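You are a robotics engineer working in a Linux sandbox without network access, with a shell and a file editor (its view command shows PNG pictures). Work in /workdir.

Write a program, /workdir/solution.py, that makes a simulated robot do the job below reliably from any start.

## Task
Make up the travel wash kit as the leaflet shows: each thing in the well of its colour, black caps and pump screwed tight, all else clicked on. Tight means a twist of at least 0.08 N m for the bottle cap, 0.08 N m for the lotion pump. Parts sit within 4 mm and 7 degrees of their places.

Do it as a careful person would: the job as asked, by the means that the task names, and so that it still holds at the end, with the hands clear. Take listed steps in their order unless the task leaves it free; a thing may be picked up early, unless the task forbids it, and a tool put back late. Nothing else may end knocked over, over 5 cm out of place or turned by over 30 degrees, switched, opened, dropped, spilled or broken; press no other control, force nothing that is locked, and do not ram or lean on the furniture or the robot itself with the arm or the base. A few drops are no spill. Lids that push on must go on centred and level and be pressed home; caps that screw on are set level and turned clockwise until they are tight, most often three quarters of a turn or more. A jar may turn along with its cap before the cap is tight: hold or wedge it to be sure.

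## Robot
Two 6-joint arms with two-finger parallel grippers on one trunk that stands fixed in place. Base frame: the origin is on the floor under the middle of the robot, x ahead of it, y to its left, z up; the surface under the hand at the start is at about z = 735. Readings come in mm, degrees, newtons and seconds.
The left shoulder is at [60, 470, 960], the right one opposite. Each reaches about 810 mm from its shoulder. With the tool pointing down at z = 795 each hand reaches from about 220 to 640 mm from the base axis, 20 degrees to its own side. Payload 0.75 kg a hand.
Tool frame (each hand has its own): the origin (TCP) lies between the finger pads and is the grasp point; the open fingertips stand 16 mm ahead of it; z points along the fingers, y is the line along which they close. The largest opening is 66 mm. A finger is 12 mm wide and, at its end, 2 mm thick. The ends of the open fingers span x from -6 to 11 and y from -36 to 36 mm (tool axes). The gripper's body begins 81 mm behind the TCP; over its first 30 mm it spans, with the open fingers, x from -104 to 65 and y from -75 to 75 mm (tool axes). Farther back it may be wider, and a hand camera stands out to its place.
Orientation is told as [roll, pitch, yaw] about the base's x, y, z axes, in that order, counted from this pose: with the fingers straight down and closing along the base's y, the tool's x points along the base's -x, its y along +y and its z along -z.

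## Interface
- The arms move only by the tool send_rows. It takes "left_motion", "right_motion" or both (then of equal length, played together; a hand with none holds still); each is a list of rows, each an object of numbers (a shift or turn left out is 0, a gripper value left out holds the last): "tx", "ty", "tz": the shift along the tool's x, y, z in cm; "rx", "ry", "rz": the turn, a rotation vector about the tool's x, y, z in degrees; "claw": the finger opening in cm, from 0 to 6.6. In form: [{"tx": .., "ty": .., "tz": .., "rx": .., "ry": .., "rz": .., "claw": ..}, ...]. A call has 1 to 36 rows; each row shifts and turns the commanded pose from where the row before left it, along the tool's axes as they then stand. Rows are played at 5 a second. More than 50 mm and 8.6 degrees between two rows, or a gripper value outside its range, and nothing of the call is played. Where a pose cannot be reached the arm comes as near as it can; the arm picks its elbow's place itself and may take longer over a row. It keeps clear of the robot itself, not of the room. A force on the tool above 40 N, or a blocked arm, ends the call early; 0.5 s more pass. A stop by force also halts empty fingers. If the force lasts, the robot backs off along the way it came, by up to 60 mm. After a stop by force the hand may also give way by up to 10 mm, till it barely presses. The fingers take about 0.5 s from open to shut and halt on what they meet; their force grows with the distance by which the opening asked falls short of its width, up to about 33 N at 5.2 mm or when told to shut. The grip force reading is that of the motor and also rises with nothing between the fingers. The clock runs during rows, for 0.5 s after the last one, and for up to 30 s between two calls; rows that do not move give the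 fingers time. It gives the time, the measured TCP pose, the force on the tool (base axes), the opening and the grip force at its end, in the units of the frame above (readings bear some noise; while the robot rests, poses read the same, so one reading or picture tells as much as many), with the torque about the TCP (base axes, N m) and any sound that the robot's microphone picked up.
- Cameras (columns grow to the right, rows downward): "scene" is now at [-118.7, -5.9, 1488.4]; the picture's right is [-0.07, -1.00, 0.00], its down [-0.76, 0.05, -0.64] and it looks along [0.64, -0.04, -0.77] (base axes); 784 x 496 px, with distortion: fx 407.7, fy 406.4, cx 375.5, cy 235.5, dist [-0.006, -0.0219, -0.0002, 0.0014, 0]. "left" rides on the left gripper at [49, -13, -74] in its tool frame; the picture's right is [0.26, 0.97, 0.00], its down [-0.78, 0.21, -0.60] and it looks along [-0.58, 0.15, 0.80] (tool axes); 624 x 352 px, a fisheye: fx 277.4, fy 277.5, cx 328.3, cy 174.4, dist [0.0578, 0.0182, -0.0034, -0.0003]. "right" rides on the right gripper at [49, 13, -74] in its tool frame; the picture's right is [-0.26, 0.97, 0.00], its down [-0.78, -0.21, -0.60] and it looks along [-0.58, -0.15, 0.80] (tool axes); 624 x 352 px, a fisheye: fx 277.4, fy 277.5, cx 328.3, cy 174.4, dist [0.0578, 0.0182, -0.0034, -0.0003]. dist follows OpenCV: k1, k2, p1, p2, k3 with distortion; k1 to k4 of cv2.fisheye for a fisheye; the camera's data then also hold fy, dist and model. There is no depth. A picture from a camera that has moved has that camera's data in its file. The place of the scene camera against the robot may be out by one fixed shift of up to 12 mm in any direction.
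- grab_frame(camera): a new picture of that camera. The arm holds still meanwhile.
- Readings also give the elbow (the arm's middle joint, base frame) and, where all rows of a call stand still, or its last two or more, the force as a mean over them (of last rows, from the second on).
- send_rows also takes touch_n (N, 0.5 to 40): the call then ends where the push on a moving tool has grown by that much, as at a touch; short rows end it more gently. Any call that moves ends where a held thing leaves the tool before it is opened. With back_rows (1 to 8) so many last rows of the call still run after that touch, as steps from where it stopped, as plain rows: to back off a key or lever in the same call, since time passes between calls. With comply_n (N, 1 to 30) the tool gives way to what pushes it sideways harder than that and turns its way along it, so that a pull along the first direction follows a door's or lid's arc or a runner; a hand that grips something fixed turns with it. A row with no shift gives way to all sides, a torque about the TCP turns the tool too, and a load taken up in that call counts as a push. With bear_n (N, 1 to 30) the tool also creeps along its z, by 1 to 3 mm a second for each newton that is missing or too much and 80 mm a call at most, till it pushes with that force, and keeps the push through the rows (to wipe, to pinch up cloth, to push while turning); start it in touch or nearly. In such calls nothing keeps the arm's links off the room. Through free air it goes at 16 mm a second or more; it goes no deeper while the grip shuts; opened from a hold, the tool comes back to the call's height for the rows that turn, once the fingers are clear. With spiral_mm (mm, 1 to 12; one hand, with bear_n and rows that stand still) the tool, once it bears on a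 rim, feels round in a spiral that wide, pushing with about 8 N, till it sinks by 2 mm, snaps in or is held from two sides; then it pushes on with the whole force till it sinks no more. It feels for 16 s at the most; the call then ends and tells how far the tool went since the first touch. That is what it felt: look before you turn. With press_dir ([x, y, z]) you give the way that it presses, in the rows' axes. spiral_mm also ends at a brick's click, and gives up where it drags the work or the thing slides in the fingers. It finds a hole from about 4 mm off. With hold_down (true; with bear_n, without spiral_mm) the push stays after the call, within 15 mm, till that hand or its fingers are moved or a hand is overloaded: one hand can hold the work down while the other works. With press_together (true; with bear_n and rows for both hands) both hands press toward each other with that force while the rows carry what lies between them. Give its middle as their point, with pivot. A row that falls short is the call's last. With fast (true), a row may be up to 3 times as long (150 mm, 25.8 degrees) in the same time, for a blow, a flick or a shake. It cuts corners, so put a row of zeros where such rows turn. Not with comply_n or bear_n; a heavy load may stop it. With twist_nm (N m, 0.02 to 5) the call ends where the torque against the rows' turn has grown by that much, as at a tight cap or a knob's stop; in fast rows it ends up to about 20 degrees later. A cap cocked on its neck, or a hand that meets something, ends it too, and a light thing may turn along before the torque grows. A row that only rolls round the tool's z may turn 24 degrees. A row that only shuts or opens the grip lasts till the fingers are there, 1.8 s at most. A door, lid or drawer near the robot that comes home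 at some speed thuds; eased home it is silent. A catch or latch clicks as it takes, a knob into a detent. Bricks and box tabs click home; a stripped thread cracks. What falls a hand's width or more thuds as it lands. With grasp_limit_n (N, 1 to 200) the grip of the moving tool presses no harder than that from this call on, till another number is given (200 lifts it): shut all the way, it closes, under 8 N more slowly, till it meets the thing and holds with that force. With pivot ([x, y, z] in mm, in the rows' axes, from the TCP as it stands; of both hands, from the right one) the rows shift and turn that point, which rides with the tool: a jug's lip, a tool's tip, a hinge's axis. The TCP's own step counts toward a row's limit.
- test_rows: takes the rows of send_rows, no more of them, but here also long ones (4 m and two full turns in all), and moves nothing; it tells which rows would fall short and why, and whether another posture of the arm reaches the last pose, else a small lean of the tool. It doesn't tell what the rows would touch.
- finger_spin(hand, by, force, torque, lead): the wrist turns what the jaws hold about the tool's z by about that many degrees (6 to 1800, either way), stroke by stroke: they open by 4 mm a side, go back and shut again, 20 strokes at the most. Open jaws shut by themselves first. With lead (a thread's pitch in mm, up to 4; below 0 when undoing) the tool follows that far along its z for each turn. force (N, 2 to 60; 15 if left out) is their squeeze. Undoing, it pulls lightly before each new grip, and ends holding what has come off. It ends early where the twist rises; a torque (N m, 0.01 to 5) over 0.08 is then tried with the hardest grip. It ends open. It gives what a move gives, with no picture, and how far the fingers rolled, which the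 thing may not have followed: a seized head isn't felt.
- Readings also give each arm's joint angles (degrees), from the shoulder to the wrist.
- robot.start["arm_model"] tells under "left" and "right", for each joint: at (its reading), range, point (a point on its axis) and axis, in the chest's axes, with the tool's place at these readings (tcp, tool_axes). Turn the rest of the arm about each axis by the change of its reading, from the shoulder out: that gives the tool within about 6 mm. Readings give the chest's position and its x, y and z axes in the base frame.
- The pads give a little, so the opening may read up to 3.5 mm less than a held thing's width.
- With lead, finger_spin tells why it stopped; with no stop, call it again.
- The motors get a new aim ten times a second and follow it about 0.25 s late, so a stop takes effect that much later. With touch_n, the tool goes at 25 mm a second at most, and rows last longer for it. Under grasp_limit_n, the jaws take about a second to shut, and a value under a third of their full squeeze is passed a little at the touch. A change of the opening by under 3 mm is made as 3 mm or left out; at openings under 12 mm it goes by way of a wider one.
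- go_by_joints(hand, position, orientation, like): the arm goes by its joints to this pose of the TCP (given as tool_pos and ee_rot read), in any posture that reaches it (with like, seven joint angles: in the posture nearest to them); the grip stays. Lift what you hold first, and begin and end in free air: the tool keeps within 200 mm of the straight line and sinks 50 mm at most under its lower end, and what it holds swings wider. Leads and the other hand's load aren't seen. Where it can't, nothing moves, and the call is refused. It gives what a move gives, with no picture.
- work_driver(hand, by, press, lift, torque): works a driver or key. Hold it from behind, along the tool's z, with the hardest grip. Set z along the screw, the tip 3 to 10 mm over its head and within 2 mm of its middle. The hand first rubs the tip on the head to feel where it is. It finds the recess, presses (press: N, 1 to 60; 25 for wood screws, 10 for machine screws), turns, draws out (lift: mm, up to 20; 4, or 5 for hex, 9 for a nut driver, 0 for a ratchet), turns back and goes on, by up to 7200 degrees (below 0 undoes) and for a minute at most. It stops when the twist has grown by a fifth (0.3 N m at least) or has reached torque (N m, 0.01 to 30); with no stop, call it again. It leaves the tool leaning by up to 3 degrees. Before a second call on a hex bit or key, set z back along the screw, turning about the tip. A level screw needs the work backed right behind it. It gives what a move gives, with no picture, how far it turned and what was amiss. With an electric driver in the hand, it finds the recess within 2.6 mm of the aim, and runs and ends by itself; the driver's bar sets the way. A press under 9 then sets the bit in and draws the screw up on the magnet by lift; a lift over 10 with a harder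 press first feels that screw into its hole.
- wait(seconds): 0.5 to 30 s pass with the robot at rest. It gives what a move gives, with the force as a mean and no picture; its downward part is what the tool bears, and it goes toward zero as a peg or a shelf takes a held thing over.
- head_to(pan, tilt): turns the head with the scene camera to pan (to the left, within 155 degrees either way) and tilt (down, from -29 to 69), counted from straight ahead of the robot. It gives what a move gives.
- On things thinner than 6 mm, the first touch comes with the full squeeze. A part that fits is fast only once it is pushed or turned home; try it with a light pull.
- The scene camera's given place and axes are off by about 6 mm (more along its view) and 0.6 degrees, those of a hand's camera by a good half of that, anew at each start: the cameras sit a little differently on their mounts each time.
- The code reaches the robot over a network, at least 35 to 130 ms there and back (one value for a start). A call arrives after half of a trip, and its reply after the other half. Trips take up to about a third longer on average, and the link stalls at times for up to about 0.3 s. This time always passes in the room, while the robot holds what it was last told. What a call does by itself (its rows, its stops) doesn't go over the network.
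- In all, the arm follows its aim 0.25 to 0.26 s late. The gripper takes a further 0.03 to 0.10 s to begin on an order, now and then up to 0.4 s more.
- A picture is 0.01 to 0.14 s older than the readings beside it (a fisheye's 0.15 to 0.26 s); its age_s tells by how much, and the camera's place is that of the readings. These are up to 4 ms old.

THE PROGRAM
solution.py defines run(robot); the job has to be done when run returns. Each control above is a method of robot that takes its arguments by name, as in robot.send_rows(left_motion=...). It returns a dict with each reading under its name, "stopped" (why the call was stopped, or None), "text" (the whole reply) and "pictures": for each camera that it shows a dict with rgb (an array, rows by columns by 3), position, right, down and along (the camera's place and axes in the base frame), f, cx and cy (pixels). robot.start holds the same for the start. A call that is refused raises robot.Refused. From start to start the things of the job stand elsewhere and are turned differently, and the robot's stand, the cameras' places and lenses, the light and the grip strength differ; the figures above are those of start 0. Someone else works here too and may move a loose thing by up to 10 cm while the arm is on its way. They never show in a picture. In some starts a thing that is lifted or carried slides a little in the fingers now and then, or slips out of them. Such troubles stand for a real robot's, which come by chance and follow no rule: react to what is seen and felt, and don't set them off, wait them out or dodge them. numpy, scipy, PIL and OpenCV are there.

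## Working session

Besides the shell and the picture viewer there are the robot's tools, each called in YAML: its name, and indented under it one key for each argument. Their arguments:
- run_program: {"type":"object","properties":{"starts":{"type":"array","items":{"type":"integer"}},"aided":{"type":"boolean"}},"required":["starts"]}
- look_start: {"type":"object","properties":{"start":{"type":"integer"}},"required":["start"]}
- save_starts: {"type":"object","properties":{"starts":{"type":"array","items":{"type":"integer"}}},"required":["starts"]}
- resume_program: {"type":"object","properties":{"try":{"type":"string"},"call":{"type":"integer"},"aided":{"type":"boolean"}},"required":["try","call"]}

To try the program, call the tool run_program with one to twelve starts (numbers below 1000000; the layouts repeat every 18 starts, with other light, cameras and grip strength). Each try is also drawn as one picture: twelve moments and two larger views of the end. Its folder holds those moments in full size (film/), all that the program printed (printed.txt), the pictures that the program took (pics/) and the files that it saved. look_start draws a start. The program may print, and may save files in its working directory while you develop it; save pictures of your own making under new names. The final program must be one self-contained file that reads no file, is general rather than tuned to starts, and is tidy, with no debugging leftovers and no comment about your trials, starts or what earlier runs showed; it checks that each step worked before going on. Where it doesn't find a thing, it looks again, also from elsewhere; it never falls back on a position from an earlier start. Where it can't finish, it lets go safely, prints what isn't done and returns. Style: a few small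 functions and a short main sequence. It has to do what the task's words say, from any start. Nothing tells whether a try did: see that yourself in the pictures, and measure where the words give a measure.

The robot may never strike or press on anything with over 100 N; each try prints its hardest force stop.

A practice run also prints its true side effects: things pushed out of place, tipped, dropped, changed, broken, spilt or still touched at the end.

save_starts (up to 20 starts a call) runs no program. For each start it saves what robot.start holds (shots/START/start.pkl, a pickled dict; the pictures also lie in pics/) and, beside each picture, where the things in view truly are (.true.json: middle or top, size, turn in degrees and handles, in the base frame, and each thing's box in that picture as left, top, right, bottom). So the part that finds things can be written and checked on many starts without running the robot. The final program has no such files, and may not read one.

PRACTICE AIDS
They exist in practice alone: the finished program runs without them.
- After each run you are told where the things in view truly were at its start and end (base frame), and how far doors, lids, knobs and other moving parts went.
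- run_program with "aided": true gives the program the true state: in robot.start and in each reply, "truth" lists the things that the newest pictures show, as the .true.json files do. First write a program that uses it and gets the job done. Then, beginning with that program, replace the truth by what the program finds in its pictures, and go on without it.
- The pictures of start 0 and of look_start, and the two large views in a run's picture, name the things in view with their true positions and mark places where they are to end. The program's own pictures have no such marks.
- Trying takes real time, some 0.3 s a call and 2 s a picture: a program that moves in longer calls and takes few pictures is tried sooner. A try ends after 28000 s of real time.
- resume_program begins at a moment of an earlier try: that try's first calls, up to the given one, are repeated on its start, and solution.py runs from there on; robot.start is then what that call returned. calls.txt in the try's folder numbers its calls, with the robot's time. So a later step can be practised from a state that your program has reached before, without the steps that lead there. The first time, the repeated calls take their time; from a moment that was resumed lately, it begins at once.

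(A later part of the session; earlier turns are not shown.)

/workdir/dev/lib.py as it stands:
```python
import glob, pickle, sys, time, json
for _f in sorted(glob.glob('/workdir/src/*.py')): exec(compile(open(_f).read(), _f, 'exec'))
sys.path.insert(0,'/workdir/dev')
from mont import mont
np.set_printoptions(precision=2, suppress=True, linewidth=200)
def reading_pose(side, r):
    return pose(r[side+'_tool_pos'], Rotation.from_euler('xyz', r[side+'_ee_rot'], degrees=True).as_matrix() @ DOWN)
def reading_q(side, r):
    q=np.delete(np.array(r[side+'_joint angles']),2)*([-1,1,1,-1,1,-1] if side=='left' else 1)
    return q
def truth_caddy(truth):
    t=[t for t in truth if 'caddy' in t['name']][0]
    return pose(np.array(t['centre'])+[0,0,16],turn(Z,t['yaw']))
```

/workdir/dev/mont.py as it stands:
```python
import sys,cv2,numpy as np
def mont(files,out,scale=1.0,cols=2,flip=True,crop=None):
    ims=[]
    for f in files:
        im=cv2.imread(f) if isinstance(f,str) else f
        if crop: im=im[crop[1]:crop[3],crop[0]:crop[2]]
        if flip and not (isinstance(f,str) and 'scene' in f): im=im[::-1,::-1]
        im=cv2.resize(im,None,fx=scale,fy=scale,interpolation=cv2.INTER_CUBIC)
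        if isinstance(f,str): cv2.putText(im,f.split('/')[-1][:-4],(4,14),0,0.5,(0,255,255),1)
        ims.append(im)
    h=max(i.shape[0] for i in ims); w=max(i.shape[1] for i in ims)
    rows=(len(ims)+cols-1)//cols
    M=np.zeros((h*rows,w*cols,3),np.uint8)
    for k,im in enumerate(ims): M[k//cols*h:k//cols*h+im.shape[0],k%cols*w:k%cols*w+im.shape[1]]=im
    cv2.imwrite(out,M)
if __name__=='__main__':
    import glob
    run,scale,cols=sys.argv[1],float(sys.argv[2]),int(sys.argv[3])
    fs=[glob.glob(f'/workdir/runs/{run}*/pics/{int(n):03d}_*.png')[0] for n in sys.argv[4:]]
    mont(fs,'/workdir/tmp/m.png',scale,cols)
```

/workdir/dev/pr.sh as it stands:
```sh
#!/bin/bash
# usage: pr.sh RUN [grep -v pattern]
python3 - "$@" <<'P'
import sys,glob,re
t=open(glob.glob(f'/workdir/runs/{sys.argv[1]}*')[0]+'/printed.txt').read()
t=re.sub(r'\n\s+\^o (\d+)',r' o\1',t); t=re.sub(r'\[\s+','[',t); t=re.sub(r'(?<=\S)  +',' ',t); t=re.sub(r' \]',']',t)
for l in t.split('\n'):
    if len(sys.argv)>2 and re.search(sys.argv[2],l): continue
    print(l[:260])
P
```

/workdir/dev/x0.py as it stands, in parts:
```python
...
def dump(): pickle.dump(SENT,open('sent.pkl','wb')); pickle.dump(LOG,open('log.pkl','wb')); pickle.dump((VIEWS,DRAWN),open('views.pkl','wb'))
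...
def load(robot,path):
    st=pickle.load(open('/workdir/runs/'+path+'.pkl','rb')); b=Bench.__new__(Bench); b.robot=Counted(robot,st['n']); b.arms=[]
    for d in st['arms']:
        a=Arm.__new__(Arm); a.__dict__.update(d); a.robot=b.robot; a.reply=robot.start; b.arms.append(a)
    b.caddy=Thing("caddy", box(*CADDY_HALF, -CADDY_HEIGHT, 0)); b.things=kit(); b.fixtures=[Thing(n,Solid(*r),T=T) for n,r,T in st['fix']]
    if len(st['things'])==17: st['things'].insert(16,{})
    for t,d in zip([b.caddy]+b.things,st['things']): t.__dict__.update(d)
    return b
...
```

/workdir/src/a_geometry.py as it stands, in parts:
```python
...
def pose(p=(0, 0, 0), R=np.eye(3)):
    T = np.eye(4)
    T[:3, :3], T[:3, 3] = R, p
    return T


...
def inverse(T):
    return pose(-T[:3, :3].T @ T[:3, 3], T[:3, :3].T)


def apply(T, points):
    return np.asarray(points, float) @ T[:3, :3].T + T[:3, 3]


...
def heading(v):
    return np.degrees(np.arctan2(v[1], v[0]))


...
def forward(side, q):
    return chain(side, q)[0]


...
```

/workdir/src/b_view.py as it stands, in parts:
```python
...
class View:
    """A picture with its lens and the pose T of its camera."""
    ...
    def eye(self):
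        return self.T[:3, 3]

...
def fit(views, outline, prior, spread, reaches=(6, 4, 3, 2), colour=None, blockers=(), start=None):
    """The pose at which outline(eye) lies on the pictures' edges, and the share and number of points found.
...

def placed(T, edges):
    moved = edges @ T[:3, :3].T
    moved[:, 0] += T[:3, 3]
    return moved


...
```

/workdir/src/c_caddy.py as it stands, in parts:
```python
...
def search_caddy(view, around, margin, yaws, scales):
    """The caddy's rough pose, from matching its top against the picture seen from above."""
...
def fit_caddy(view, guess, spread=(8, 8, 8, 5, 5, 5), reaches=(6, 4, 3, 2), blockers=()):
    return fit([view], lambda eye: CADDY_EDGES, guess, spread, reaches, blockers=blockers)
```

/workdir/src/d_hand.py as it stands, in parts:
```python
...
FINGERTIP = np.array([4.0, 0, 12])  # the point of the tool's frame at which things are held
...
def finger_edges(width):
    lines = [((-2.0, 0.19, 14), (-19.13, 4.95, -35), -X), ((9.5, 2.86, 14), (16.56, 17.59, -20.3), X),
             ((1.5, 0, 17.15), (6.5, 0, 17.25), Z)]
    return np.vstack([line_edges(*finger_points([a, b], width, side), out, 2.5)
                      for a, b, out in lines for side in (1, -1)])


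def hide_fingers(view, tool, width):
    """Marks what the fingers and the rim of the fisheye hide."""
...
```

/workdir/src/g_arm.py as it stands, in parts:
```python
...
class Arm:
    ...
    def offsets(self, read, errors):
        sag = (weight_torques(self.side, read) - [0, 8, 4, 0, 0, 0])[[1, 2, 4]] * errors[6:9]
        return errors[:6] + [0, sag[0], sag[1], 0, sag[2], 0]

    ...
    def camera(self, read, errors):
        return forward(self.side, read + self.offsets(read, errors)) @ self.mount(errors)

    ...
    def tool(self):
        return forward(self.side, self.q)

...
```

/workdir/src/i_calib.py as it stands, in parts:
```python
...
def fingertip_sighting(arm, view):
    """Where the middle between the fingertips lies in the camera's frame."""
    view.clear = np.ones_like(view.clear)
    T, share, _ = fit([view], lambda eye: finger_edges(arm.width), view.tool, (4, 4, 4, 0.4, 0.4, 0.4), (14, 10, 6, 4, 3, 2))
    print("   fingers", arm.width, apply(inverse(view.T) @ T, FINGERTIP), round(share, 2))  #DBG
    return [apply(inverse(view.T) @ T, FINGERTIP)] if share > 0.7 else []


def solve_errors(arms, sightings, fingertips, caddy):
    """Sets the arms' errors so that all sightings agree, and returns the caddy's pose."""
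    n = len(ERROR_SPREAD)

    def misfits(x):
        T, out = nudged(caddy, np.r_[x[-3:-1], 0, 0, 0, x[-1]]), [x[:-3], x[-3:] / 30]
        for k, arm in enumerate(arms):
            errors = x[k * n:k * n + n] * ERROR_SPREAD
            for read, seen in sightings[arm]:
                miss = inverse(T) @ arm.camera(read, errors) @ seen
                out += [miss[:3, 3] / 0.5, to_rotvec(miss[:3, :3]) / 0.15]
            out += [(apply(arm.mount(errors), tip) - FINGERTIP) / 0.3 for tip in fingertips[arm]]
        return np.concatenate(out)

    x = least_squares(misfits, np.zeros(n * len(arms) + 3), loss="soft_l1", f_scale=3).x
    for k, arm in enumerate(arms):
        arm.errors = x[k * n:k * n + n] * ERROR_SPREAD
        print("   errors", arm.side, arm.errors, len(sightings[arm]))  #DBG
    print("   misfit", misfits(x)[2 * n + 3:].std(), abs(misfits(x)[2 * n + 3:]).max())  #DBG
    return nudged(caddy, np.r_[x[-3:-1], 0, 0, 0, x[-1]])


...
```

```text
truly, at the start (base frame, mm): wash kit caddy middle [502.0, 42.0, 751.0], turned -91.0 degrees; shampoo bottle middle [487.0, 232.0, 774.0], turned -165.0 degrees; conditioner bottle middle [542.0, 296.0, 774.0], turned -58.0 degrees; lotion bottle middle [307.0, 297.0, 774.0], turned -65.0 degrees; day cream pot middle [394.0, -113.0, 750.0], turned 116.0 degrees; night cream pot middle [347.0, -246.0, 750.0], turned 59.0 degrees; toothbrush handle middle [310.0, 73.0, 770.0], turned 63.0 degrees; lip balm middle [318.0, -324.0, 766.0], turned -74.0 degrees; bottle nozzle middle [389.0, 138.0, 743.0], turned 52.0 degrees; bottle cap middle [311.0, -106.0, 747.0], turned -50.0 degrees; bottle nozzle middle [401.0, 245.0, 743.0], turned -107.0 degrees; bottle cap middle [701.0, 323.0, 747.0], turned -101.0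 degrees; pot lid middle [400.0, 354.0, 740.0], turned -43.0 degrees; pot lid middle [299.0, 162.0, 740.0], turned 41.0 degrees; lotion pump middle [662.0, -260.0, 750.0], turned 126.0 degrees; pump cover middle [381.0, -38.0, 747.0], turned -106.0 degrees
truly, at the end (base frame, mm): wash kit caddy middle [502.0, 42.0, 751.0], turned -91.0 degrees; shampoo bottle middle [487.0, 232.0, 774.0], turned -165.0 degrees; conditioner bottle middle [542.0, 296.0, 774.0], turned -58.0 degrees; lotion bottle middle [307.0, 297.0, 774.0], turned -65.0 degrees; day cream pot middle [394.0, -113.0, 750.0], turned 116.0 degrees; night cream pot middle [347.0, -246.0, 750.0], turned 59.0 degrees; toothbrush handle middle [310.0, 73.0, 770.0], turned 63.0 degrees; lip balm middle [318.0, -324.0, 766.0], turned -74.0 degrees; bottle nozzle middle [389.0, 138.0, 743.0], turned 52.0 degrees; bottle cap middle [311.0, -106.0, 747.0], turned -50.0 degrees; bottle nozzle middle [401.0, 245.0, 743.0], turned -107.0 degrees; bottle cap middle [701.0, 323.0, 747.0], turned -101.0 degrees; pot lid middle [400.0, 354.0, 740.0], turned -43.0 degrees; pot lid middle [299.0, 162.0, 740.0], turned 41.0 degrees; lotion pump middle [662.0, -260.0, 750.0], turned 126.0 degrees; pump cover middle [381.0, -38.0, 747.0], turned -106.0 degrees
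   travel left share 0 spare 74.0 needed 25.0 rows 10
   travel right share 0 spare 74.0 needed 25.0 rows 13
   travel left share 0 spare 74.0 needed 25.0 rows 15
   fingers 66.0 [  2.64 -14.98  92.74] 1.0
   caddy 1.0
   travel left share 0 spare 63.5 needed 25.0 rows 22
   fingers 40.0 [  2.63 -15.12  93.04] 0.99
   caddy 0.98
   travel left share 0 spare 66.6 needed 25.0 rows 7
   fingers 66.0 [  2.61 -15.01  92.86] 1.0
   caddy 1.0
   travel left share 0 spare 54.5 needed 25.0 rows 13
   fingers 51.9 [  2.6  -14.98  92.62] 0.99
   caddy 0.96
   travel left share 0 spare 57.2 needed 25.0 rows 21
   fingers 66.0 [  2.61 -14.98  92.79] 1.0
   caddy 1.0
   travel left share 0 spare 44.5 needed 25.0 rows 10
   fingers 66.0 [  2.58 -15.03  92.91] 0.99
   caddy 0.99
   travel left share 0 spare 46.3 needed 25.0 rows 22
   travel right share 0 spare 74.0 needed 25.0 rows 17
   fingers 66.0 [  0.71 -16.38  96.21] 1.0
   caddy 1.0
   travel right share 0 spare 49.8 needed 25.0 rows 16
   fingers 40.0 [  0.74 -16.31  95.99] 0.95
   caddy 0.98
   travel right share 0 spare 51.6 needed 25.0 rows 7
   fingers 66.0 [  0.73 -16.35  96.19] 1.0
   caddy 1.0
   travel right share 0 spare 74.0 needed 25.0 rows 14
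   fingers 51.9 [  0.74 -16.29  95.97] 0.98
   caddy 0.98
   travel right share 0 spare 74.0 needed 25.0 rows 6
   fingers 66.0 [  0.71 -16.35  96.12] 0.99
   caddy 0.98
   travel right share 0 spare 74.0 needed 25.0 rows 5
   fingers 66.0 [  0.72 -16.35  96.16] 0.99
   caddy 0.99
   travel right share 0 spare 74.0 needed 25.0 rows 21
   errors left [-0.26  0.02 -0.28  1.01  1.43 -2.33  0.02 -0.01  0.17 -2.41 -1.02  1.23 -0.36  0.08  0.09] 6
   errors right [ 0.39 -0.19  0.23 -0.2  -0.14 -0.32  0.02 -0.   -0.   -2.35 -1.72 -0.3  -0.08 -0.19 -0.14] 6
   misfit 0.40118248902078607 1.065500319982849
   travel left share 0 spare 49.1 needed 25.0 rows 11
   travel left share 0 spare 60.5 needed 25.0 rows 8
   travel left share 0 spare 74.0 needed 25.0 rows 8
   travel left share 0 spare 74.0 needed 25.0 rows 13
   travel right share 0 spare 62.9 needed 25.0 rows 11
   travel right share 0 spare 74.0 needed 25.0 rows 8
   travel right share 0 spare 74.0 needed 25.0 rows 8
   travel right share 0 spare 74.0 needed 25.0 rows 13

start 24: the program ran to its end; ended at 133 s after 93 calls; force stops 0; side effects: none; picture: runs/021_start24/film.png
truly, at the start (base frame, mm): wash kit caddy middle [501.0, 5.0, 751.0], turned -95.0 degrees; shampoo bottle middle [384.0, 6.0, 774.0], turned -78.0 degrees; conditioner bottle middle [594.0, 333.0, 774.0], turned 26.0 degrees; lotion bottle middle [311.0, 200.0, 774.0], turned -42.0 degrees; day cream pot middle [305.0, 97.0, 750.0], turned -72.0 degrees; night cream pot middle [371.0, -163.0, 750.0], turned 91.0 degrees; toothbrush handle middle [401.0, -242.0, 770.0], turned -147.0 degrees; lip balm middle [388.0, -69.0, 766.0], turned -133.0 degrees; bottle nozzle middle [396.0, 275.0, 743.0], turned -64.0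 degrees; bottle cap middle [328.0, -33.0, 747.0], turned 55.0 degrees; bottle nozzle middle [472.0, 229.0, 743.0], turned 96.0 degrees; bottle cap middle [365.0, 66.0, 747.0], turned -78.0 degrees; pot lid middle [396.0, 349.0, 740.0], turned 44.0 degrees; pot lid middle [531.0, 180.0, 740.0], turned -139.0 degrees; lotion pump middle [444.0, -171.0, 750.0], turned 121.0 degrees; pump cover middle [309.0, -231.0, 747.0], turned 45.0 degrees
truly, at the end (base frame, mm): wash kit caddy middle [501.0, 5.0, 751.0], turned -95.0 degrees; shampoo bottle middle [384.0, 6.0, 774.0], turned -78.0 degrees; conditioner bottle middle [594.0, 333.0, 774.0], turned 26.0 degrees; lotion bottle middle [311.0, 200.0, 774.0], turned -42.0 degrees; day cream pot middle [305.0, 97.0, 750.0], turned -72.0 degrees; night cream pot middle [371.0, -163.0, 750.0], turned 91.0 degrees; toothbrush handle middle [401.0, -242.0, 770.0], turned -147.0 degrees; lip balm middle [388.0, -69.0, 766.0], turned -133.0 degrees; bottle nozzle middle [396.0, 275.0, 743.0], turned -64.0 degrees; bottle cap middle [328.0, -33.0, 747.0], turned 55.0 degrees; bottle nozzle middle [472.0, 229.0, 743.0], turned 96.0 degrees; bottle cap middle [365.0, 66.0, 747.0], turned -78.0 degrees; pot lid middle [396.0, 349.0, 740.0], turned 44.0 degrees; pot lid middle [531.0, 180.0, 740.0], turned -139.0 degrees; lotion pump middle [444.0, -171.0, 750.0], turned 121.0 degrees; pump cover middle [309.0, -231.0, 747.0], turned 45.0 degrees
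   travel left share 0 spare 74.0 needed 25.0 rows 9
   travel right share 0 spare 74.0 needed 25.0 rows 14
   travel left share 0 spare 74.0 needed 25.0 rows 17
   fingers 66.1 [  0.53 -10.62  92.13] 0.72
   caddy 0.99
   travel left share 0 spare 22.6 needed 25.0 rows 22
   fingers 40.0 [ -0.26 -10.16  88.9 ] 0.78
   caddy 0.93
   travel left share 0 spare 20.3 needed 25.0 rows 14
   fingers 66.1 [ 1.24 -9.19 90.86] 0.94
   caddy 0.98
   travel left share 0 spare 45.4 needed 25.0 rows 6
   fingers 52.0 [  0.33 -10.21  90.94] 0.59
   caddy 0.93
   travel left share 0 spare 40.7 needed 25.0 rows 21
   fingers 66.1 [ 1.09 -9.66 91.28] 0.67
   caddy 1.0
   travel left share 0 spare 36.3 needed 25.0 rows 8
   fingers 66.1 [ -0.01 -11.64  93.42] 0.72
   caddy 1.0
   travel left share 0 spare 38.2 needed 25.0 rows 26
   travel right share 0 spare 74.0 needed 25.0 rows 17
   fingers 66.1 [  0.44 -10.71  93.4 ] 1.0
   caddy 1.0
   travel right share 0 spare 45.4 needed 25.0 rows 16
   fingers 40.0 [  0.4  -10.7   93.27] 0.95
   caddy 1.0
   travel right share 0 spare 47.2 needed 25.0 rows 11
   fingers 66.1 [  0.39 -10.7   93.33] 0.99
   caddy 0.99
   travel right share 0 spare 45.2 needed 25.0 rows 11
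   fingers 52.0 [  0.46 -10.62  93.18] 0.99
   caddy 0.99
   travel right share 0 spare 43.9 needed 25.0 rows 6
   fingers 66.1 [  0.47 -10.82  93.61] 0.98
   caddy 0.99
   travel right share 0 spare 40.6 needed 25.0 rows 7
   fingers 66.1 [  0.47 -10.66  93.23] 1.0
   caddy 1.0
   travel right share 0 spare 74.0 needed 25.0 rows 20
   errors left [ 0.31 -1.75  1.36 -0.54 -1.11 -2.97  0.03 -0.07  0.6   0.69  0.59  4.13  0.35  0.49  0.16] 6
   errors right [-1.14 -0.57  0.45  2.49 -0.65 -0.39  0.01  0.04  0.    0.45 -0.96  5.72 -0.   -0.13  0.01] 6
   misfit 2.4180563766879026 9.988550551328899
   travel left share 0 spare 21.5 needed 25.0 rows 15
   travel left share 0 spare 24.5 needed 25.0 rows 13
   travel left share 0 spare 74.0 needed 25.0 rows 8
   travel left share 0 spare 74.0 needed 25.0 rows 13
   travel right share 0 spare 27.3 needed 25.0 rows 11
   travel right share 0 spare 38.8 needed 25.0 rows 8
   travel right share 0 spare 74.0 needed 25.0 rows 8
   travel right share 0 spare 74.0 needed 25.0 rows 13

start 25: the program ran to its end; ended at 129 s after 93 calls; force stops 0; side effects: none; picture: runs/021_start25/film.png
truly, at the start (base frame, mm): wash kit caddy middle [487.0, -14.0, 751.0], turned -90.0 degrees; shampoo bottle middle [413.0, 153.0, 774.0], turned -171.0 degrees; conditioner bottle middle [436.0, 288.0, 774.0], turned -7.0 degrees; lotion bottle middle [537.0, 162.0, 774.0], turned 12.0 degrees; day cream pot middle [323.0, -221.0, 750.0], turned -45.0 degrees; night cream pot middle [532.0, 267.0, 750.0], turned -109.0 degrees; toothbrush handle middle [288.0, -277.0, 770.0], turned 39.0 degrees; lip balm middle [287.0, 148.0, 766.0], turned 132.0 degrees; bottle nozzle middle [615.0, 248.0, 743.0], turned -11.0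 degrees; bottle cap middle [384.0, 90.0, 747.0], turned 68.0 degrees; bottle nozzle middle [463.0, 353.0, 743.0], turned 107.0 degrees; bottle cap middle [353.0, -52.0, 747.0], turned 52.0 degrees; pot lid middle [664.0, 381.0, 740.0], turned 90.0 degrees; pot lid middle [686.0, 266.0, 740.0], turned -16.0 degrees; lotion pump middle [506.0, -168.0, 750.0], turned 10.0 degrees; pump cover middle [635.0, -260.0, 747.0], turned 170.0 degrees
truly, at the end (base frame, mm): wash kit caddy middle [487.0, -14.0, 751.0], turned -90.0 degrees; shampoo bottle middle [413.0, 153.0, 774.0], turned -171.0 degrees; conditioner bottle middle [436.0, 288.0, 774.0], turned -7.0 degrees; lotion bottle middle [537.0, 162.0, 774.0], turned 12.0 degrees; day cream pot middle [323.0, -221.0, 750.0], turned -45.0 degrees; night cream pot middle [532.0, 267.0, 750.0], turned -109.0 degrees; toothbrush handle middle [288.0, -277.0, 770.0], turned 39.0 degrees; lip balm middle [287.0, 148.0, 766.0], turned 132.0 degrees; bottle nozzle middle [615.0, 248.0, 743.0], turned -11.0 degrees; bottle cap middle [384.0, 90.0, 747.0], turned 68.0 degrees; bottle nozzle middle [463.0, 353.0, 743.0], turned 107.0 degrees; bottle cap middle [353.0, -52.0, 747.0], turned 52.0 degrees; pot lid middle [664.0, 381.0, 740.0], turned 90.0 degrees; pot lid middle [686.0, 266.0, 740.0], turned -16.0 degrees; lotion pump middle [506.0, -168.0, 750.0], turned 10.0 degrees; pump cover middle [635.0, -260.0, 747.0], turned 170.0 degrees
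   travel left share 0 spare 74.0 needed 25.0 rows 12
   travel right share 0 spare 74.0 needed 25.0 rows 11
   travel left share 0 spare 74.0 needed 25.0 rows 17
   fingers 66.0 [  1.71 -13.38 103.88] 1.0
   caddy 0.97
   travel left share 0 spare 74.0 needed 25.0 rows 21
   fingers 40.0 [  1.68 -13.32 103.71] 0.99
   caddy 0.91
   travel left share 0 spare 74.0 needed 25.0 rows 14
   fingers 66.0 [  1.7  -13.42 104.01] 0.99
   caddy 0.98
   travel left share 0 spare 67.4 needed 25.0 rows 6
   fingers 52.0 [  1.73 -13.43 104.02] 0.99
   caddy 0.97
   travel left share 0 spare 60.3 needed 25.0 rows 21
   fingers 66.0 [  1.69 -13.38 103.96] 0.99
   caddy 1.0
   travel left share 0 spare 41.3 needed 25.0 rows 10
   fingers 66.0 [  1.7  -13.38 103.97] 0.98
   caddy 1.0
   travel left share 0 spare 39.7 needed 25.0 rows 20
   travel right share 0 spare 74.0 needed 25.0 rows 16
   fingers 66.0 [  2.05 -13.46 101.5 ] 0.98
   caddy 1.0
   travel right share 0 spare 24.6 needed 25.0 rows 20
   fingers 40.0 [  2.03 -13.4  101.25] 0.95
   caddy 0.98
   travel right share 0 spare 24.3 needed 25.0 rows 7
   fingers 66.0 [  2.08 -13.61 101.81] 0.98
   caddy 0.99
   travel right share 0 spare 39.7 needed 25.0 rows 12
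   fingers 52.0 [  2.01 -13.52 101.62] 0.99
   caddy 1.0
   travel right share 0 spare 74.0 needed 25.0 rows 16
   fingers 66.0 [  2.05 -13.52 101.64] 0.98
   caddy 0.98
   travel right share 0 spare 74.0 needed 25.0 rows 10
   fingers 66.0 [  2.06 -13.59 101.7 ] 0.98
   caddy 0.99
   travel right share 0 spare 74.0 needed 25.0 rows 21
   errors left [-0.81 -0.38  0.4   1.71 -0.66  1.14  0.02 -0.01  0.    5.93 -2.5  -6.14 -0.42  0.13  0.11] 6
   errors right [-0.98 -0.37  0.04  2.6   0.61 -2.07  0.02  0.01  0.14  2.96 -2.01 -2.75  0.21  0.04  0.03] 6
   misfit 0.4899915007778227 1.704626099955533
   travel left share 0 spare 44.1 needed 25.0 rows 10
   travel left share 0 spare 55.1 needed 25.0 rows 8
   travel left share 0 spare 74.0 needed 25.0 rows 8
   travel left share 0 spare 74.0 needed 25.0 rows 13
   travel right share 0 spare 34.4 needed 25.0 rows 11
   travel right share 0 spare 42.6 needed 25.0 rows 8
   travel right share 0 spare 74.0 needed 25.0 rows 8
   travel right share 0 spare 74.0 needed 25.0 rows 13

start 26: the program ran to its end; ended at 131 s after 93 calls; force stops 0; side effects: none; picture: runs/021_start26/film.png
truly, at the start (base frame, mm): wash kit caddy middle [502.0, -88.0, 751.0], turned -86.0 degrees; shampoo bottle middle [533.0, 102.0, 774.0], turned -81.0 degrees; conditioner bottle middle [604.0, 249.0, 774.0], turned 161.0 degrees; lotion bottle middle [316.0, -114.0, 774.0], turned -154.0 degrees; day cream pot middle [323.0, -23.0, 750.0], turned -106.0 degrees; night cream pot middle [386.0, 9.0, 750.0], turned -17.0 degrees; toothbrush handle middle [328.0, -247.0, 770.0], turned -38.0 degrees; lip balm middle [300.0, -293.0, 766.0], turned 91.0 degrees; bottle nozzle middle [399.0, 184.0, 743.0], turned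 -98.0 degrees; bottle cap middle [374.0, -84.0, 747.0], turned -71.0 degrees; bottle nozzle middle [528.0, 188.0, 743.0], turned 76.0 degrees; bottle cap middle [391.0, 132.0, 747.0], turned 137.0 degrees; pot lid middle [455.0, 252.0, 740.0], turned -130.0 degrees; pot lid middle [318.0, 69.0, 740.0], turned 162.0 degrees; lotion pump middle [482.0, -363.0, 750.0], turned 67.0 degrees; pump cover middle [341.0, -181.0, 747.0], turned -119.0 degrees
truly, at the end (base frame, mm): wash kit caddy middle [502.0, -88.0, 751.0], turned -86.0 degrees; shampoo bottle middle [533.0, 102.0, 774.0], turned -81.0 degrees; conditioner bottle middle [604.0, 249.0, 774.0], turned 161.0 degrees; lotion bottle middle [316.0, -114.0, 774.0], turned -154.0 degrees; day cream pot middle [323.0, -23.0, 750.0], turned -106.0 degrees; night cream pot middle [386.0, 9.0, 750.0], turned -17.0 degrees; toothbrush handle middle [328.0, -247.0, 770.0], turned -38.0 degrees; lip balm middle [300.0, -293.0, 766.0], turned 91.0 degrees; bottle nozzle middle [399.0, 184.0, 743.0], turned -98.0 degrees; bottle cap middle [374.0, -84.0, 747.0], turned -71.0 degrees; bottle nozzle middle [528.0, 188.0, 743.0], turned 76.0 degrees; bottle cap middle [391.0, 132.0, 747.0], turned 137.0 degrees; pot lid middle [455.0, 252.0, 740.0], turned -130.0 degrees; pot lid middle [318.0, 69.0, 740.0], turned 162.0 degrees; lotion pump middle [482.0, -363.0, 750.0], turned 67.0 degrees; pump cover middle [341.0, -181.0, 747.0], turned -119.0 degrees
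   travel left share 0 spare 74.0 needed 25.0 rows 13
   travel right share 0 spare 74.0 needed 25.0 rows 11
   travel left share 0 spare 74.0 needed 25.0 rows 18
   fingers 66.1 [ -2.38 -13.73  94.18] 0.99
   caddy 0.99
   travel left share 0 spare 35.5 needed 25.0 rows 17
   fingers 40.0 [ -2.39 -13.75  94.14] 0.99
   caddy 0.9
   travel left share 0 spare 37.1 needed 25.0 rows 8
   fingers 66.1 [ -2.38 -13.74  94.24] 0.99
   caddy 0.96
   travel left share 0 spare 74.0 needed 25.0 rows 9
   fingers 52.0 [ -2.39 -13.8   94.21] 0.95
   caddy 0.95
   travel left share 0 spare 71.3 needed 25.0 rows 18
   fingers 66.1 [ -2.38 -13.72  94.18] 0.99
   caddy 1.0
   travel left share 0 spare 38.1 needed 25.0 rows 4
   fingers 66.1 [ -2.35 -13.79  94.33] 0.99
   caddy 1.0
   travel left share 0 spare 37.5 needed 25.0 rows 24
   travel right share 0 spare 74.0 needed 25.0 rows 14
   fingers 66.1 [ -3.28 -17.18  93.52] 1.0
   caddy 0.99
   travel right share 0 spare 46.5 needed 25.0 rows 21
   fingers 40.0 [ -2.64 -12.2   88.25] 0.59
   caddy 0.95
   travel right share 0 spare 31.6 needed 25.0 rows 7
   fingers 66.1 [ -1.43 -19.55 100.92] 0.67
   caddy 0.98
   travel right share 0 spare 33.0 needed 25.0 rows 24
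   fingers 52.0 [ -2.7  -12.22  88.7 ] 0.59
   caddy 0.94
   travel right share 0 spare 55.3 needed 25.0 rows 14
   fingers 66.1 [ -3.27 -17.26  93.68] 0.99
   caddy 0.96
   travel right share 0 spare 33.4 needed 25.0 rows 10
   fingers 66.1 [ -3.22 -17.17  93.56] 0.99
   caddy 0.98
   travel right share 0 spare 33.0 needed 25.0 rows 20
   errors left [-1.98  0.2  -0.19  4.02 -1.56 -3.67  0.01  0.01  0.02  0.44  3.7   0.97 -0.17  0.09 -0.01] 6
   errors right [-0.57  0.07 -0.32  0.69  1.67 -0.47  0.01  0.01 -0.01 -6.14  0.82  0.67  0.11  0.11 -0.01] 6
   misfit 0.4250013823304538 1.3146184484121604
   travel left share 0 spare 38.9 needed 25.0 rows 15
   travel left share 0 spare 34.6 needed 25.0 rows 14
   travel left share 0 spare 74.0 needed 25.0 rows 8
   travel left share 0 spare 74.0 needed 25.0 rows 13
   travel right share 0 spare 52.9 needed 25.0 rows 11
   travel right share 0 spare 66.0 needed 25.0 rows 8
   travel right share 0 spare 74.0 needed 25.0 rows 8
   travel right share 0 spare 74.0 needed 25.0 rows 13
```

```bash
cd /workdir
python3 - <<'E'
import re
s=open('/workdir/dev/x0.py').read()
s=s.replace("LOG=[]\n","LOG=[]\nimport builtins\n_logf=open('log.txt','a',buffering=1)\ndef print(*a,**k): builtins.print(*a,**k,file=_logf)\n",1)
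open('/workdir/dev/x0.py','w').write(s)
s=open('/workdir/dev/pr.sh').read().replace("/printed.txt","/log.txt"); open('/workdir/dev/pr.sh','w').write(s)
E
cat > tmp/v1.py <<'E'
import sys,pickle; sys.path.insert(0,'/workdir/dev')
from lib import *
ims=[]
for S in range(18,27):
    D=pickle.load(open(f'/workdir/runs/021_start{S}/data.pkl','rb'))
    p=D['scene'][1][0]; ims.append(np.asarray(p['rgb'])[70:400,:,::-1])
    print(S,[np.round(x[0]['position'],1) for x in D['scene']][:3],p['f'],p['rgb'].shape)
im=np.vstack([np.hstack(ims[i:i+2]) for i in (0,2,4,6)]); cv2.imwrite('/workdir/tmp/m.png',im)
E
python3 tmp/v1.py
```

```text
18 [array([-117.7,  -22.5, 1493.5]), array([-116.1,   -0.1, 1491.7]), array([-117.6,   32.3, 1498.1])] 385.6 (496, 784, 3)
19 [array([-122.8,    9.5, 1483.7]), array([-116.2,    0.1, 1491.5]), array([-117.6,   32.4, 1498.2])] 413.5 (496, 784, 3)
20 [array([-140.4,   -9.2, 1467.1]), array([-116.2,    0.1, 1491.7]), array([-117.8,   32.4, 1498. ])] 381.5 (496, 784, 3)
21 [array([-116.7,  -13.1, 1492.3]), array([-116.2,   -0.2, 1491.6]), array([-117.8,   32.5, 1498. ])] 368.5 (496, 784, 3)
22 [array([-122.7,    6.3, 1483.5]), array([-116.2,   -0.1, 1491.6]), array([-117.8,   32.4, 1498. ])] 410.5 (496, 784, 3)
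23 [array([-128.7,   21.6, 1479.9]), array([-116.3,    0.1, 1491.7]), array([-117.7,   32.4, 1498.3])] 377.2 (496, 784, 3)
24 [array([-133.8,   17.5, 1473.8]), array([-116.2,   -0.1, 1491.6]), array([-117.7,   32.3, 1498. ])] 385.4 (496, 784, 3)
25 [array([-129. ,  -11.9, 1477.2]), array([-116.3,    0.1, 1491.4]), array([-117.7,   32.6, 1498.2])] 423.8 (496, 784, 3)
26 [array([-123.9,   -2.8, 1481.9]), array([-116.3,   -0. , 1491.5]), array([-117.8,   32.4, 1498. ])] 407.8 (496, 784, 3)
```

View /workdir/tmp/m.png

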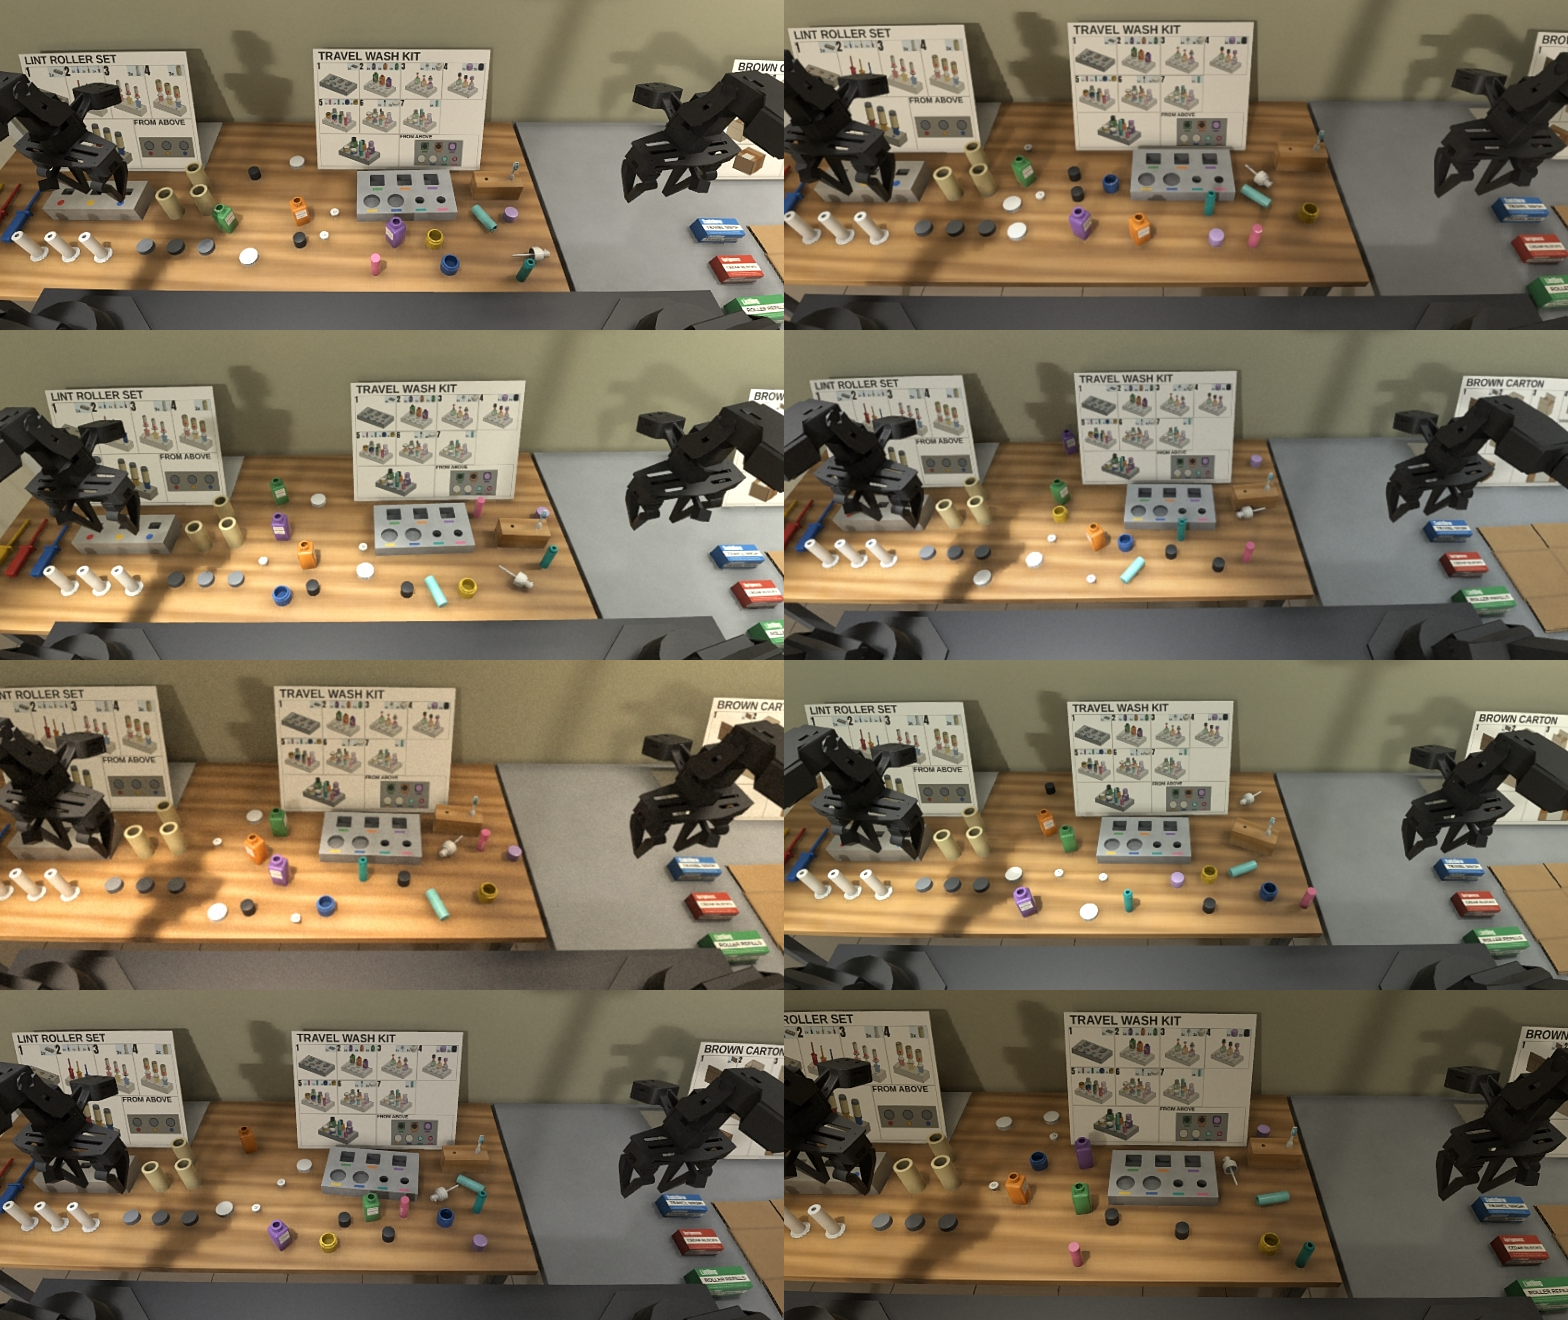

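```bash
cd /workdir && cat > tmp/v2.py <<'E'
import sys,pickle; sys.path.insert(0,'/workdir/dev')
from lib import *
ims=[]
for S in map(int,sys.argv[1:]):
    D=pickle.load(open(f'/workdir/runs/021_start{S}/data.pkl','rb')); V,_=pickle.load(open(f'/workdir/runs/021_start{S}/views.pkl','rb'))
    ims.append(np.vstack([v['rgb'][::-1,::-1,::-1] for v in V[D['ncal']:]]).reshape(2,-1,624,3))
im=np.hstack([x for i in ims for x in i]); cv2.imwrite('/workdir/tmp/m.png',im)
E
python3 tmp/v2.py 20
```

```text
(no output)
```

View /workdir/tmp/m.png

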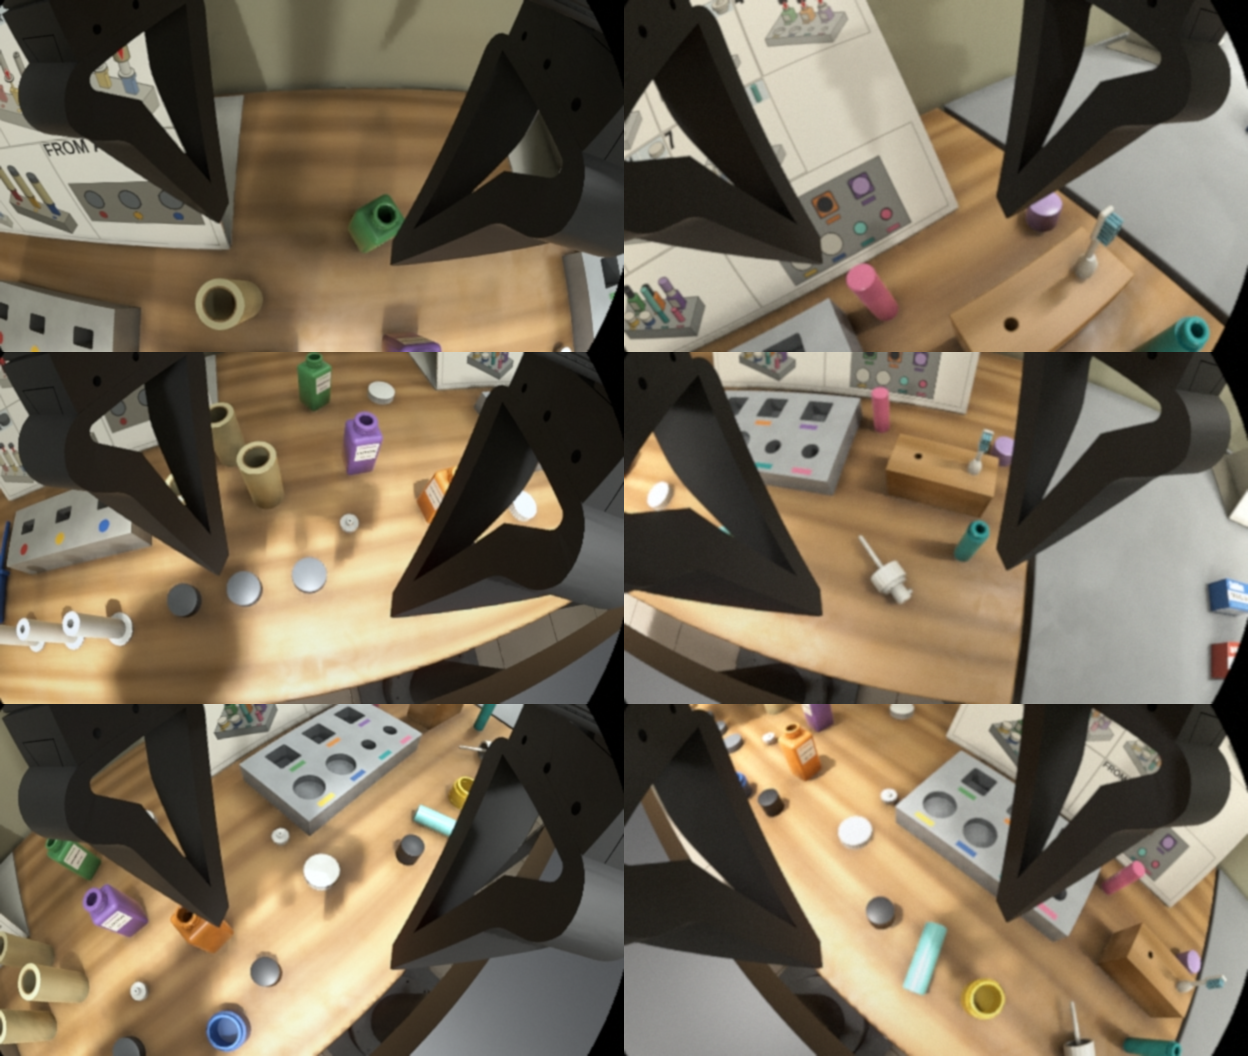

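```bash
cd /workdir && cat >> dev/lib.py <<'E'
def mkview(d):
    v=View.__new__(View); v.__dict__.update(d); v.rgb=v.rgb.astype(np.float32); v.clear=v.clear.astype(np.float32); return v
def survey_data(S):
    run=sorted(glob.glob(f'/workdir/runs/02[1-9]_start{S}/data.pkl'))[-1][:-9]
    D=pickle.load(open(run+'/data.pkl','rb')); V,_=pickle.load(open(run+'/views.pkl','rb')); D['views']=[mkview(v) for v in V]; return D
E
cat > tmp/v3.py <<'E'
import sys,pickle; sys.path.insert(0,'/workdir/dev')
from lib import *
def sight(view,width):
    view.clear=np.ones_like(view.clear)
    fits=[fit([view],lambda eye: finger_edges(width),view.tool,(4,4,4,.4,.4,.4),(12,8,5,3,2),start=view.tool@pose(s)) for s in np.vstack([0*X,6*np.eye(3),-6*np.eye(3)])]
    T,share,_=max(fits,key=lambda f:f[1])
    return apply(inverse(view.T)@T,FINGERTIP),share,sum(f[1]>share-.05 for f in fits)
for S in range(18,27):
    D=survey_data(S); t=time.time()
    for k in (0,6):
        r=[sight(v,w) for v,w in zip(D['views'][k:k+6],(66,40,66,52,66,66))]
        P=np.array([x[0] for x in r]); print(S,k,np.median(P,0),'dev',np.linalg.norm(P-np.median(P,0),axis=1),np.array([x[1] for x in r]),[int(x[2]) for x in r],round(time.time()-t,1))
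E
python3 tmp/v3.py
```

```text
18 0 [  2.69 -13.5   96.35] dev [0.06 0.09 0.12 0.03 0.1  0.04] [0.99 0.99 1.   0.98 0.98 0.98] [3, 3, 4, 5, 4, 4] 0.5
18 6 [ -1.87 -15.23 100.08] dev [0.48 0.09 0.11 0.35 0.07 0.1 ] [0.98 0.98 0.98 0.99 0.99 1.  ] [4, 3, 4, 3, 4, 4] 0.9
19 0 [ -1.11 -11.84  92.34] dev [0.09 0.19 0.03 0.1  0.02 0.08] [0.98 0.99 0.99 0.99 1.   0.98] [4, 5, 4, 5, 4, 4] 0.5
19 6 [ -0.55 -17.55  96.53] dev [0.02 0.11 0.03 0.05 0.17 0.13] [0.98 0.96 1.   0.96 0.98 0.99] [2, 2, 2, 2, 2, 2] 0.9
20 0 [ -3.8  -18.    98.07] dev [0.14 0.25 0.02 0.19 0.03 0.08] [0.99 0.99 0.99 0.93 0.98 0.99] [1, 1, 1, 1, 1, 1] 0.5
20 6 [  1.53 -15.19  90.73] dev [0.02 0.04 0.1  0.05 0.02 0.28] [1.   0.98 0.94 0.99 1.   1.  ] [1, 2, 1, 1, 1, 1] 0.9
21 0 [  1.94 -10.15  93.68] dev [0.22 0.17 0.08 0.04 0.03 0.05] [0.94 0.98 0.98 0.99 1.   0.96] [3, 3, 3, 3, 3, 3] 0.5
21 6 [ -2.88 -12.52 102.94] dev [0.04 0.32 0.04 0.16 0.09 0.14] [0.99 0.99 1.   1.   1.   0.98] [2, 3, 3, 4, 1, 3] 0.9
22 0 [  1.23 -12.47  98.86] dev [0.11 0.09 0.02 0.01 0.12 0.05] [0.93 0.96 1.   0.99 0.98 0.98] [3, 4, 4, 3, 5, 3] 0.5
22 6 [  1.66 -15.09  92.87] dev [0.05 0.14 0.05 0.04 0.1  0.07] [0.98 1.   0.99 1.   0.96 0.99] [1, 4, 2, 1, 2, 2] 0.9
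23 0 [  2.61 -15.01  92.83] dev [0.12 0.24 0.04 0.05 0.05 0.09] [1.   0.99 1.   0.99 1.   0.99] [3, 3, 3, 3, 3, 3] 0.5
23 6 [  0.72 -16.35  96.16] dev [0.08 0.18 0.02 0.03 0.03 0.01] [1.   0.95 1.   0.98 0.99 0.99] [4, 3, 4, 4, 4, 5] 0.9
24 0 [ -2.63 -13.1  101.82] dev [0.13 0.08 0.03 0.18 0.04 0.04] [1.   0.96 1.   0.98 1.   0.99] [1, 2, 1, 1, 2, 1] 0.5
24 6 [  0.45 -10.69  93.24] dev [0.03 0.06 0.09 0.07 0.25 0.15] [1.   0.96 0.99 0.99 0.98 1.  ] [3, 3, 4, 4, 4, 4] 1.0
25 0 [  1.7  -13.38 103.96] dev [0.06 0.27 0.07 0.08 0.01 0.01] [1.   0.99 0.99 1.   0.99 0.98] [1, 4, 2, 3, 2, 3] 0.5
25 6 [  2.05 -13.52 101.63] dev [0.16 0.39 0.2  0.04 0.01 0.1 ] [0.98 0.95 0.98 0.99 0.98 0.98] [4, 5, 5, 5, 4, 4] 0.9
26 0 [ -2.38 -13.73  94.12] dev [0.08 0.03 0.03 0.12 0.09 0.04] [0.99 0.99 0.99 0.95 0.99 0.99] [4, 3, 3, 3, 4, 3] 0.5
26 6 [ -3.26 -17.18  93.48] dev [0.1  0.08 0.03 0.02 0.09 0.08] [1.   0.94 1.   1.   0.99 0.99] [1, 2, 1, 2, 1, 1] 1.0
```

```bash
cd /workdir && python3 - <<'E'
s=open('src/i_calib.py').read()
old=s[s.index('    T, share, _ = fit([view], lambda eye: finger_edges'):s.index('def solve_errors')]
new='''    starts = [view.tool @ pose(step) for step in itertools.product((0, -5, 5), repeat=3)]
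    T, share, _ = best_fit(fit([view], lambda eye: finger_edges(arm.width), view.tool, (4, 4, 4, 0.4, 0.4, 0.4),
                               (12, 8, 5, 3, 2), start=start) for start in starts)
    print("   fingers", arm.width, apply(inverse(view.T) @ T, FINGERTIP), round(share, 2))  #DBG
    return [apply(inverse(view.T) @ T, FINGERTIP)] if share > 0.9 else []


'''
s=s.replace(old,new); open('src/i_calib.py','w').write(s)
s=open('src/b_view.py').read()
s=s.replace('''def placed(T, edges):''','''def best_fit(fits):
    return max(fits, key=lambda found: found[1] * found[2] / (found[2] + 10))


def placed(T, edges):''')
open('src/b_view.py','w').write(s)
E
cat > dev/prep.py <<'E'
# recalibrates survey runs offline and caches calibrated views
import sys,pickle,types,io,contextlib; sys.path.insert(0,'/workdir/dev')
from lib import *
for S in map(int,sys.argv[1:]):
    D=survey_data(S); robot=types.SimpleNamespace(start=D['start']); arms=[Arm(robot,s) for s in ('left','right')]
    C=truth_caddy(D['truth0']); sightings,tips={a:[] for a in arms},{a:[] for a in arms}; rel=[]
    buf=io.StringIO()
    with contextlib.redirect_stdout(buf):
        for k,v in enumerate(D['views'][:12]):
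            a=arms[k//6]; a.width=(66,40,66,52,66,66)[k%6]
            tips[a]+=fingertip_sighting(a,copy.copy(v))
            T,share,_=fit_caddy(v,search_caddy(v,C,50,(-6,-3,0,3,6),(0.92,0.96,1,1.04,1.08)))
            if share>.8: sightings[a].append((v.read,inverse(v.T)@T))
        C2=solve_errors(arms,sightings,tips,C)
    print(S,buf.getvalue().split('\n')[-2],[len(t) for t in tips.values()],(C2-C)[:3,3],round(heading(C2[:3,0])-heading(C[:3,0]),2))
    for k,v in enumerate(D['views']):
        a=arms[v.side=='right']; v.T=a.camera(v.read,a.errors); v.tool=forward(a.side,v.read+a.offsets(v.read,a.errors)); hide_fingers(v,v.tool,(66,40,66,52,66,66)[k%6] if k<12 else 66)
        v.rgb=v.rgb.astype(np.uint8); v.clear=v.clear.astype(np.uint8)
    pickle.dump(dict(views=[v.__dict__ for v in D['views']],caddy=C2,truth=D['truth0'],scene=D['scene'],errors=[a.errors for a in arms],start=D['start'],hand_truth=D['hand_truth']),open(f'/workdir/tmp/sv{S}.pkl','wb'))
E
cat >> dev/lib.py <<'E'
def sv(S):
    D=pickle.load(open(f'/workdir/tmp/sv{S}.pkl','rb')); D['views']=[mkview(v) for v in D['views']]; return D
E
python3 dev/prep.py $(seq 18 26)
```

```text
18    misfit 0.44446799408898136 1.4301639864340614 [6, 6] [ 6.49 -0.61  0.  ] 0.47
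19    misfit 0.8645337251617824 2.5391353458471144 [6, 6] [1.31 7.13 0.  ] 0.55
20    misfit 0.6945149732515684 3.0424167913909628 [6, 6] [ 8.8  -1.27  0.  ] 1.01
21    misfit 0.44952019138048355 1.3734011444027234 [6, 6] [-0.8   5.37  0.  ] 0.12
22    misfit 0.4883208357535751 1.5450553780839131 [6, 6] [ 4.04 -0.23  0.  ] 0.2
23    misfit 0.3901390977650813 1.0505746058917607 [6, 6] [-3.56  2.02  0.  ] 0.72
24    misfit 0.45050486384457666 1.4165302538134397 [6, 6] [1.57 1.12 0.  ] -0.5
25    misfit 0.47943038688186795 1.7043560231714991 [6, 6] [-1.13 -0.29  0.  ] -0.4
26    misfit 0.4117878437217649 1.3298319829176208 [6, 6] [-1.43 -3.01  0.  ] -0.45
```

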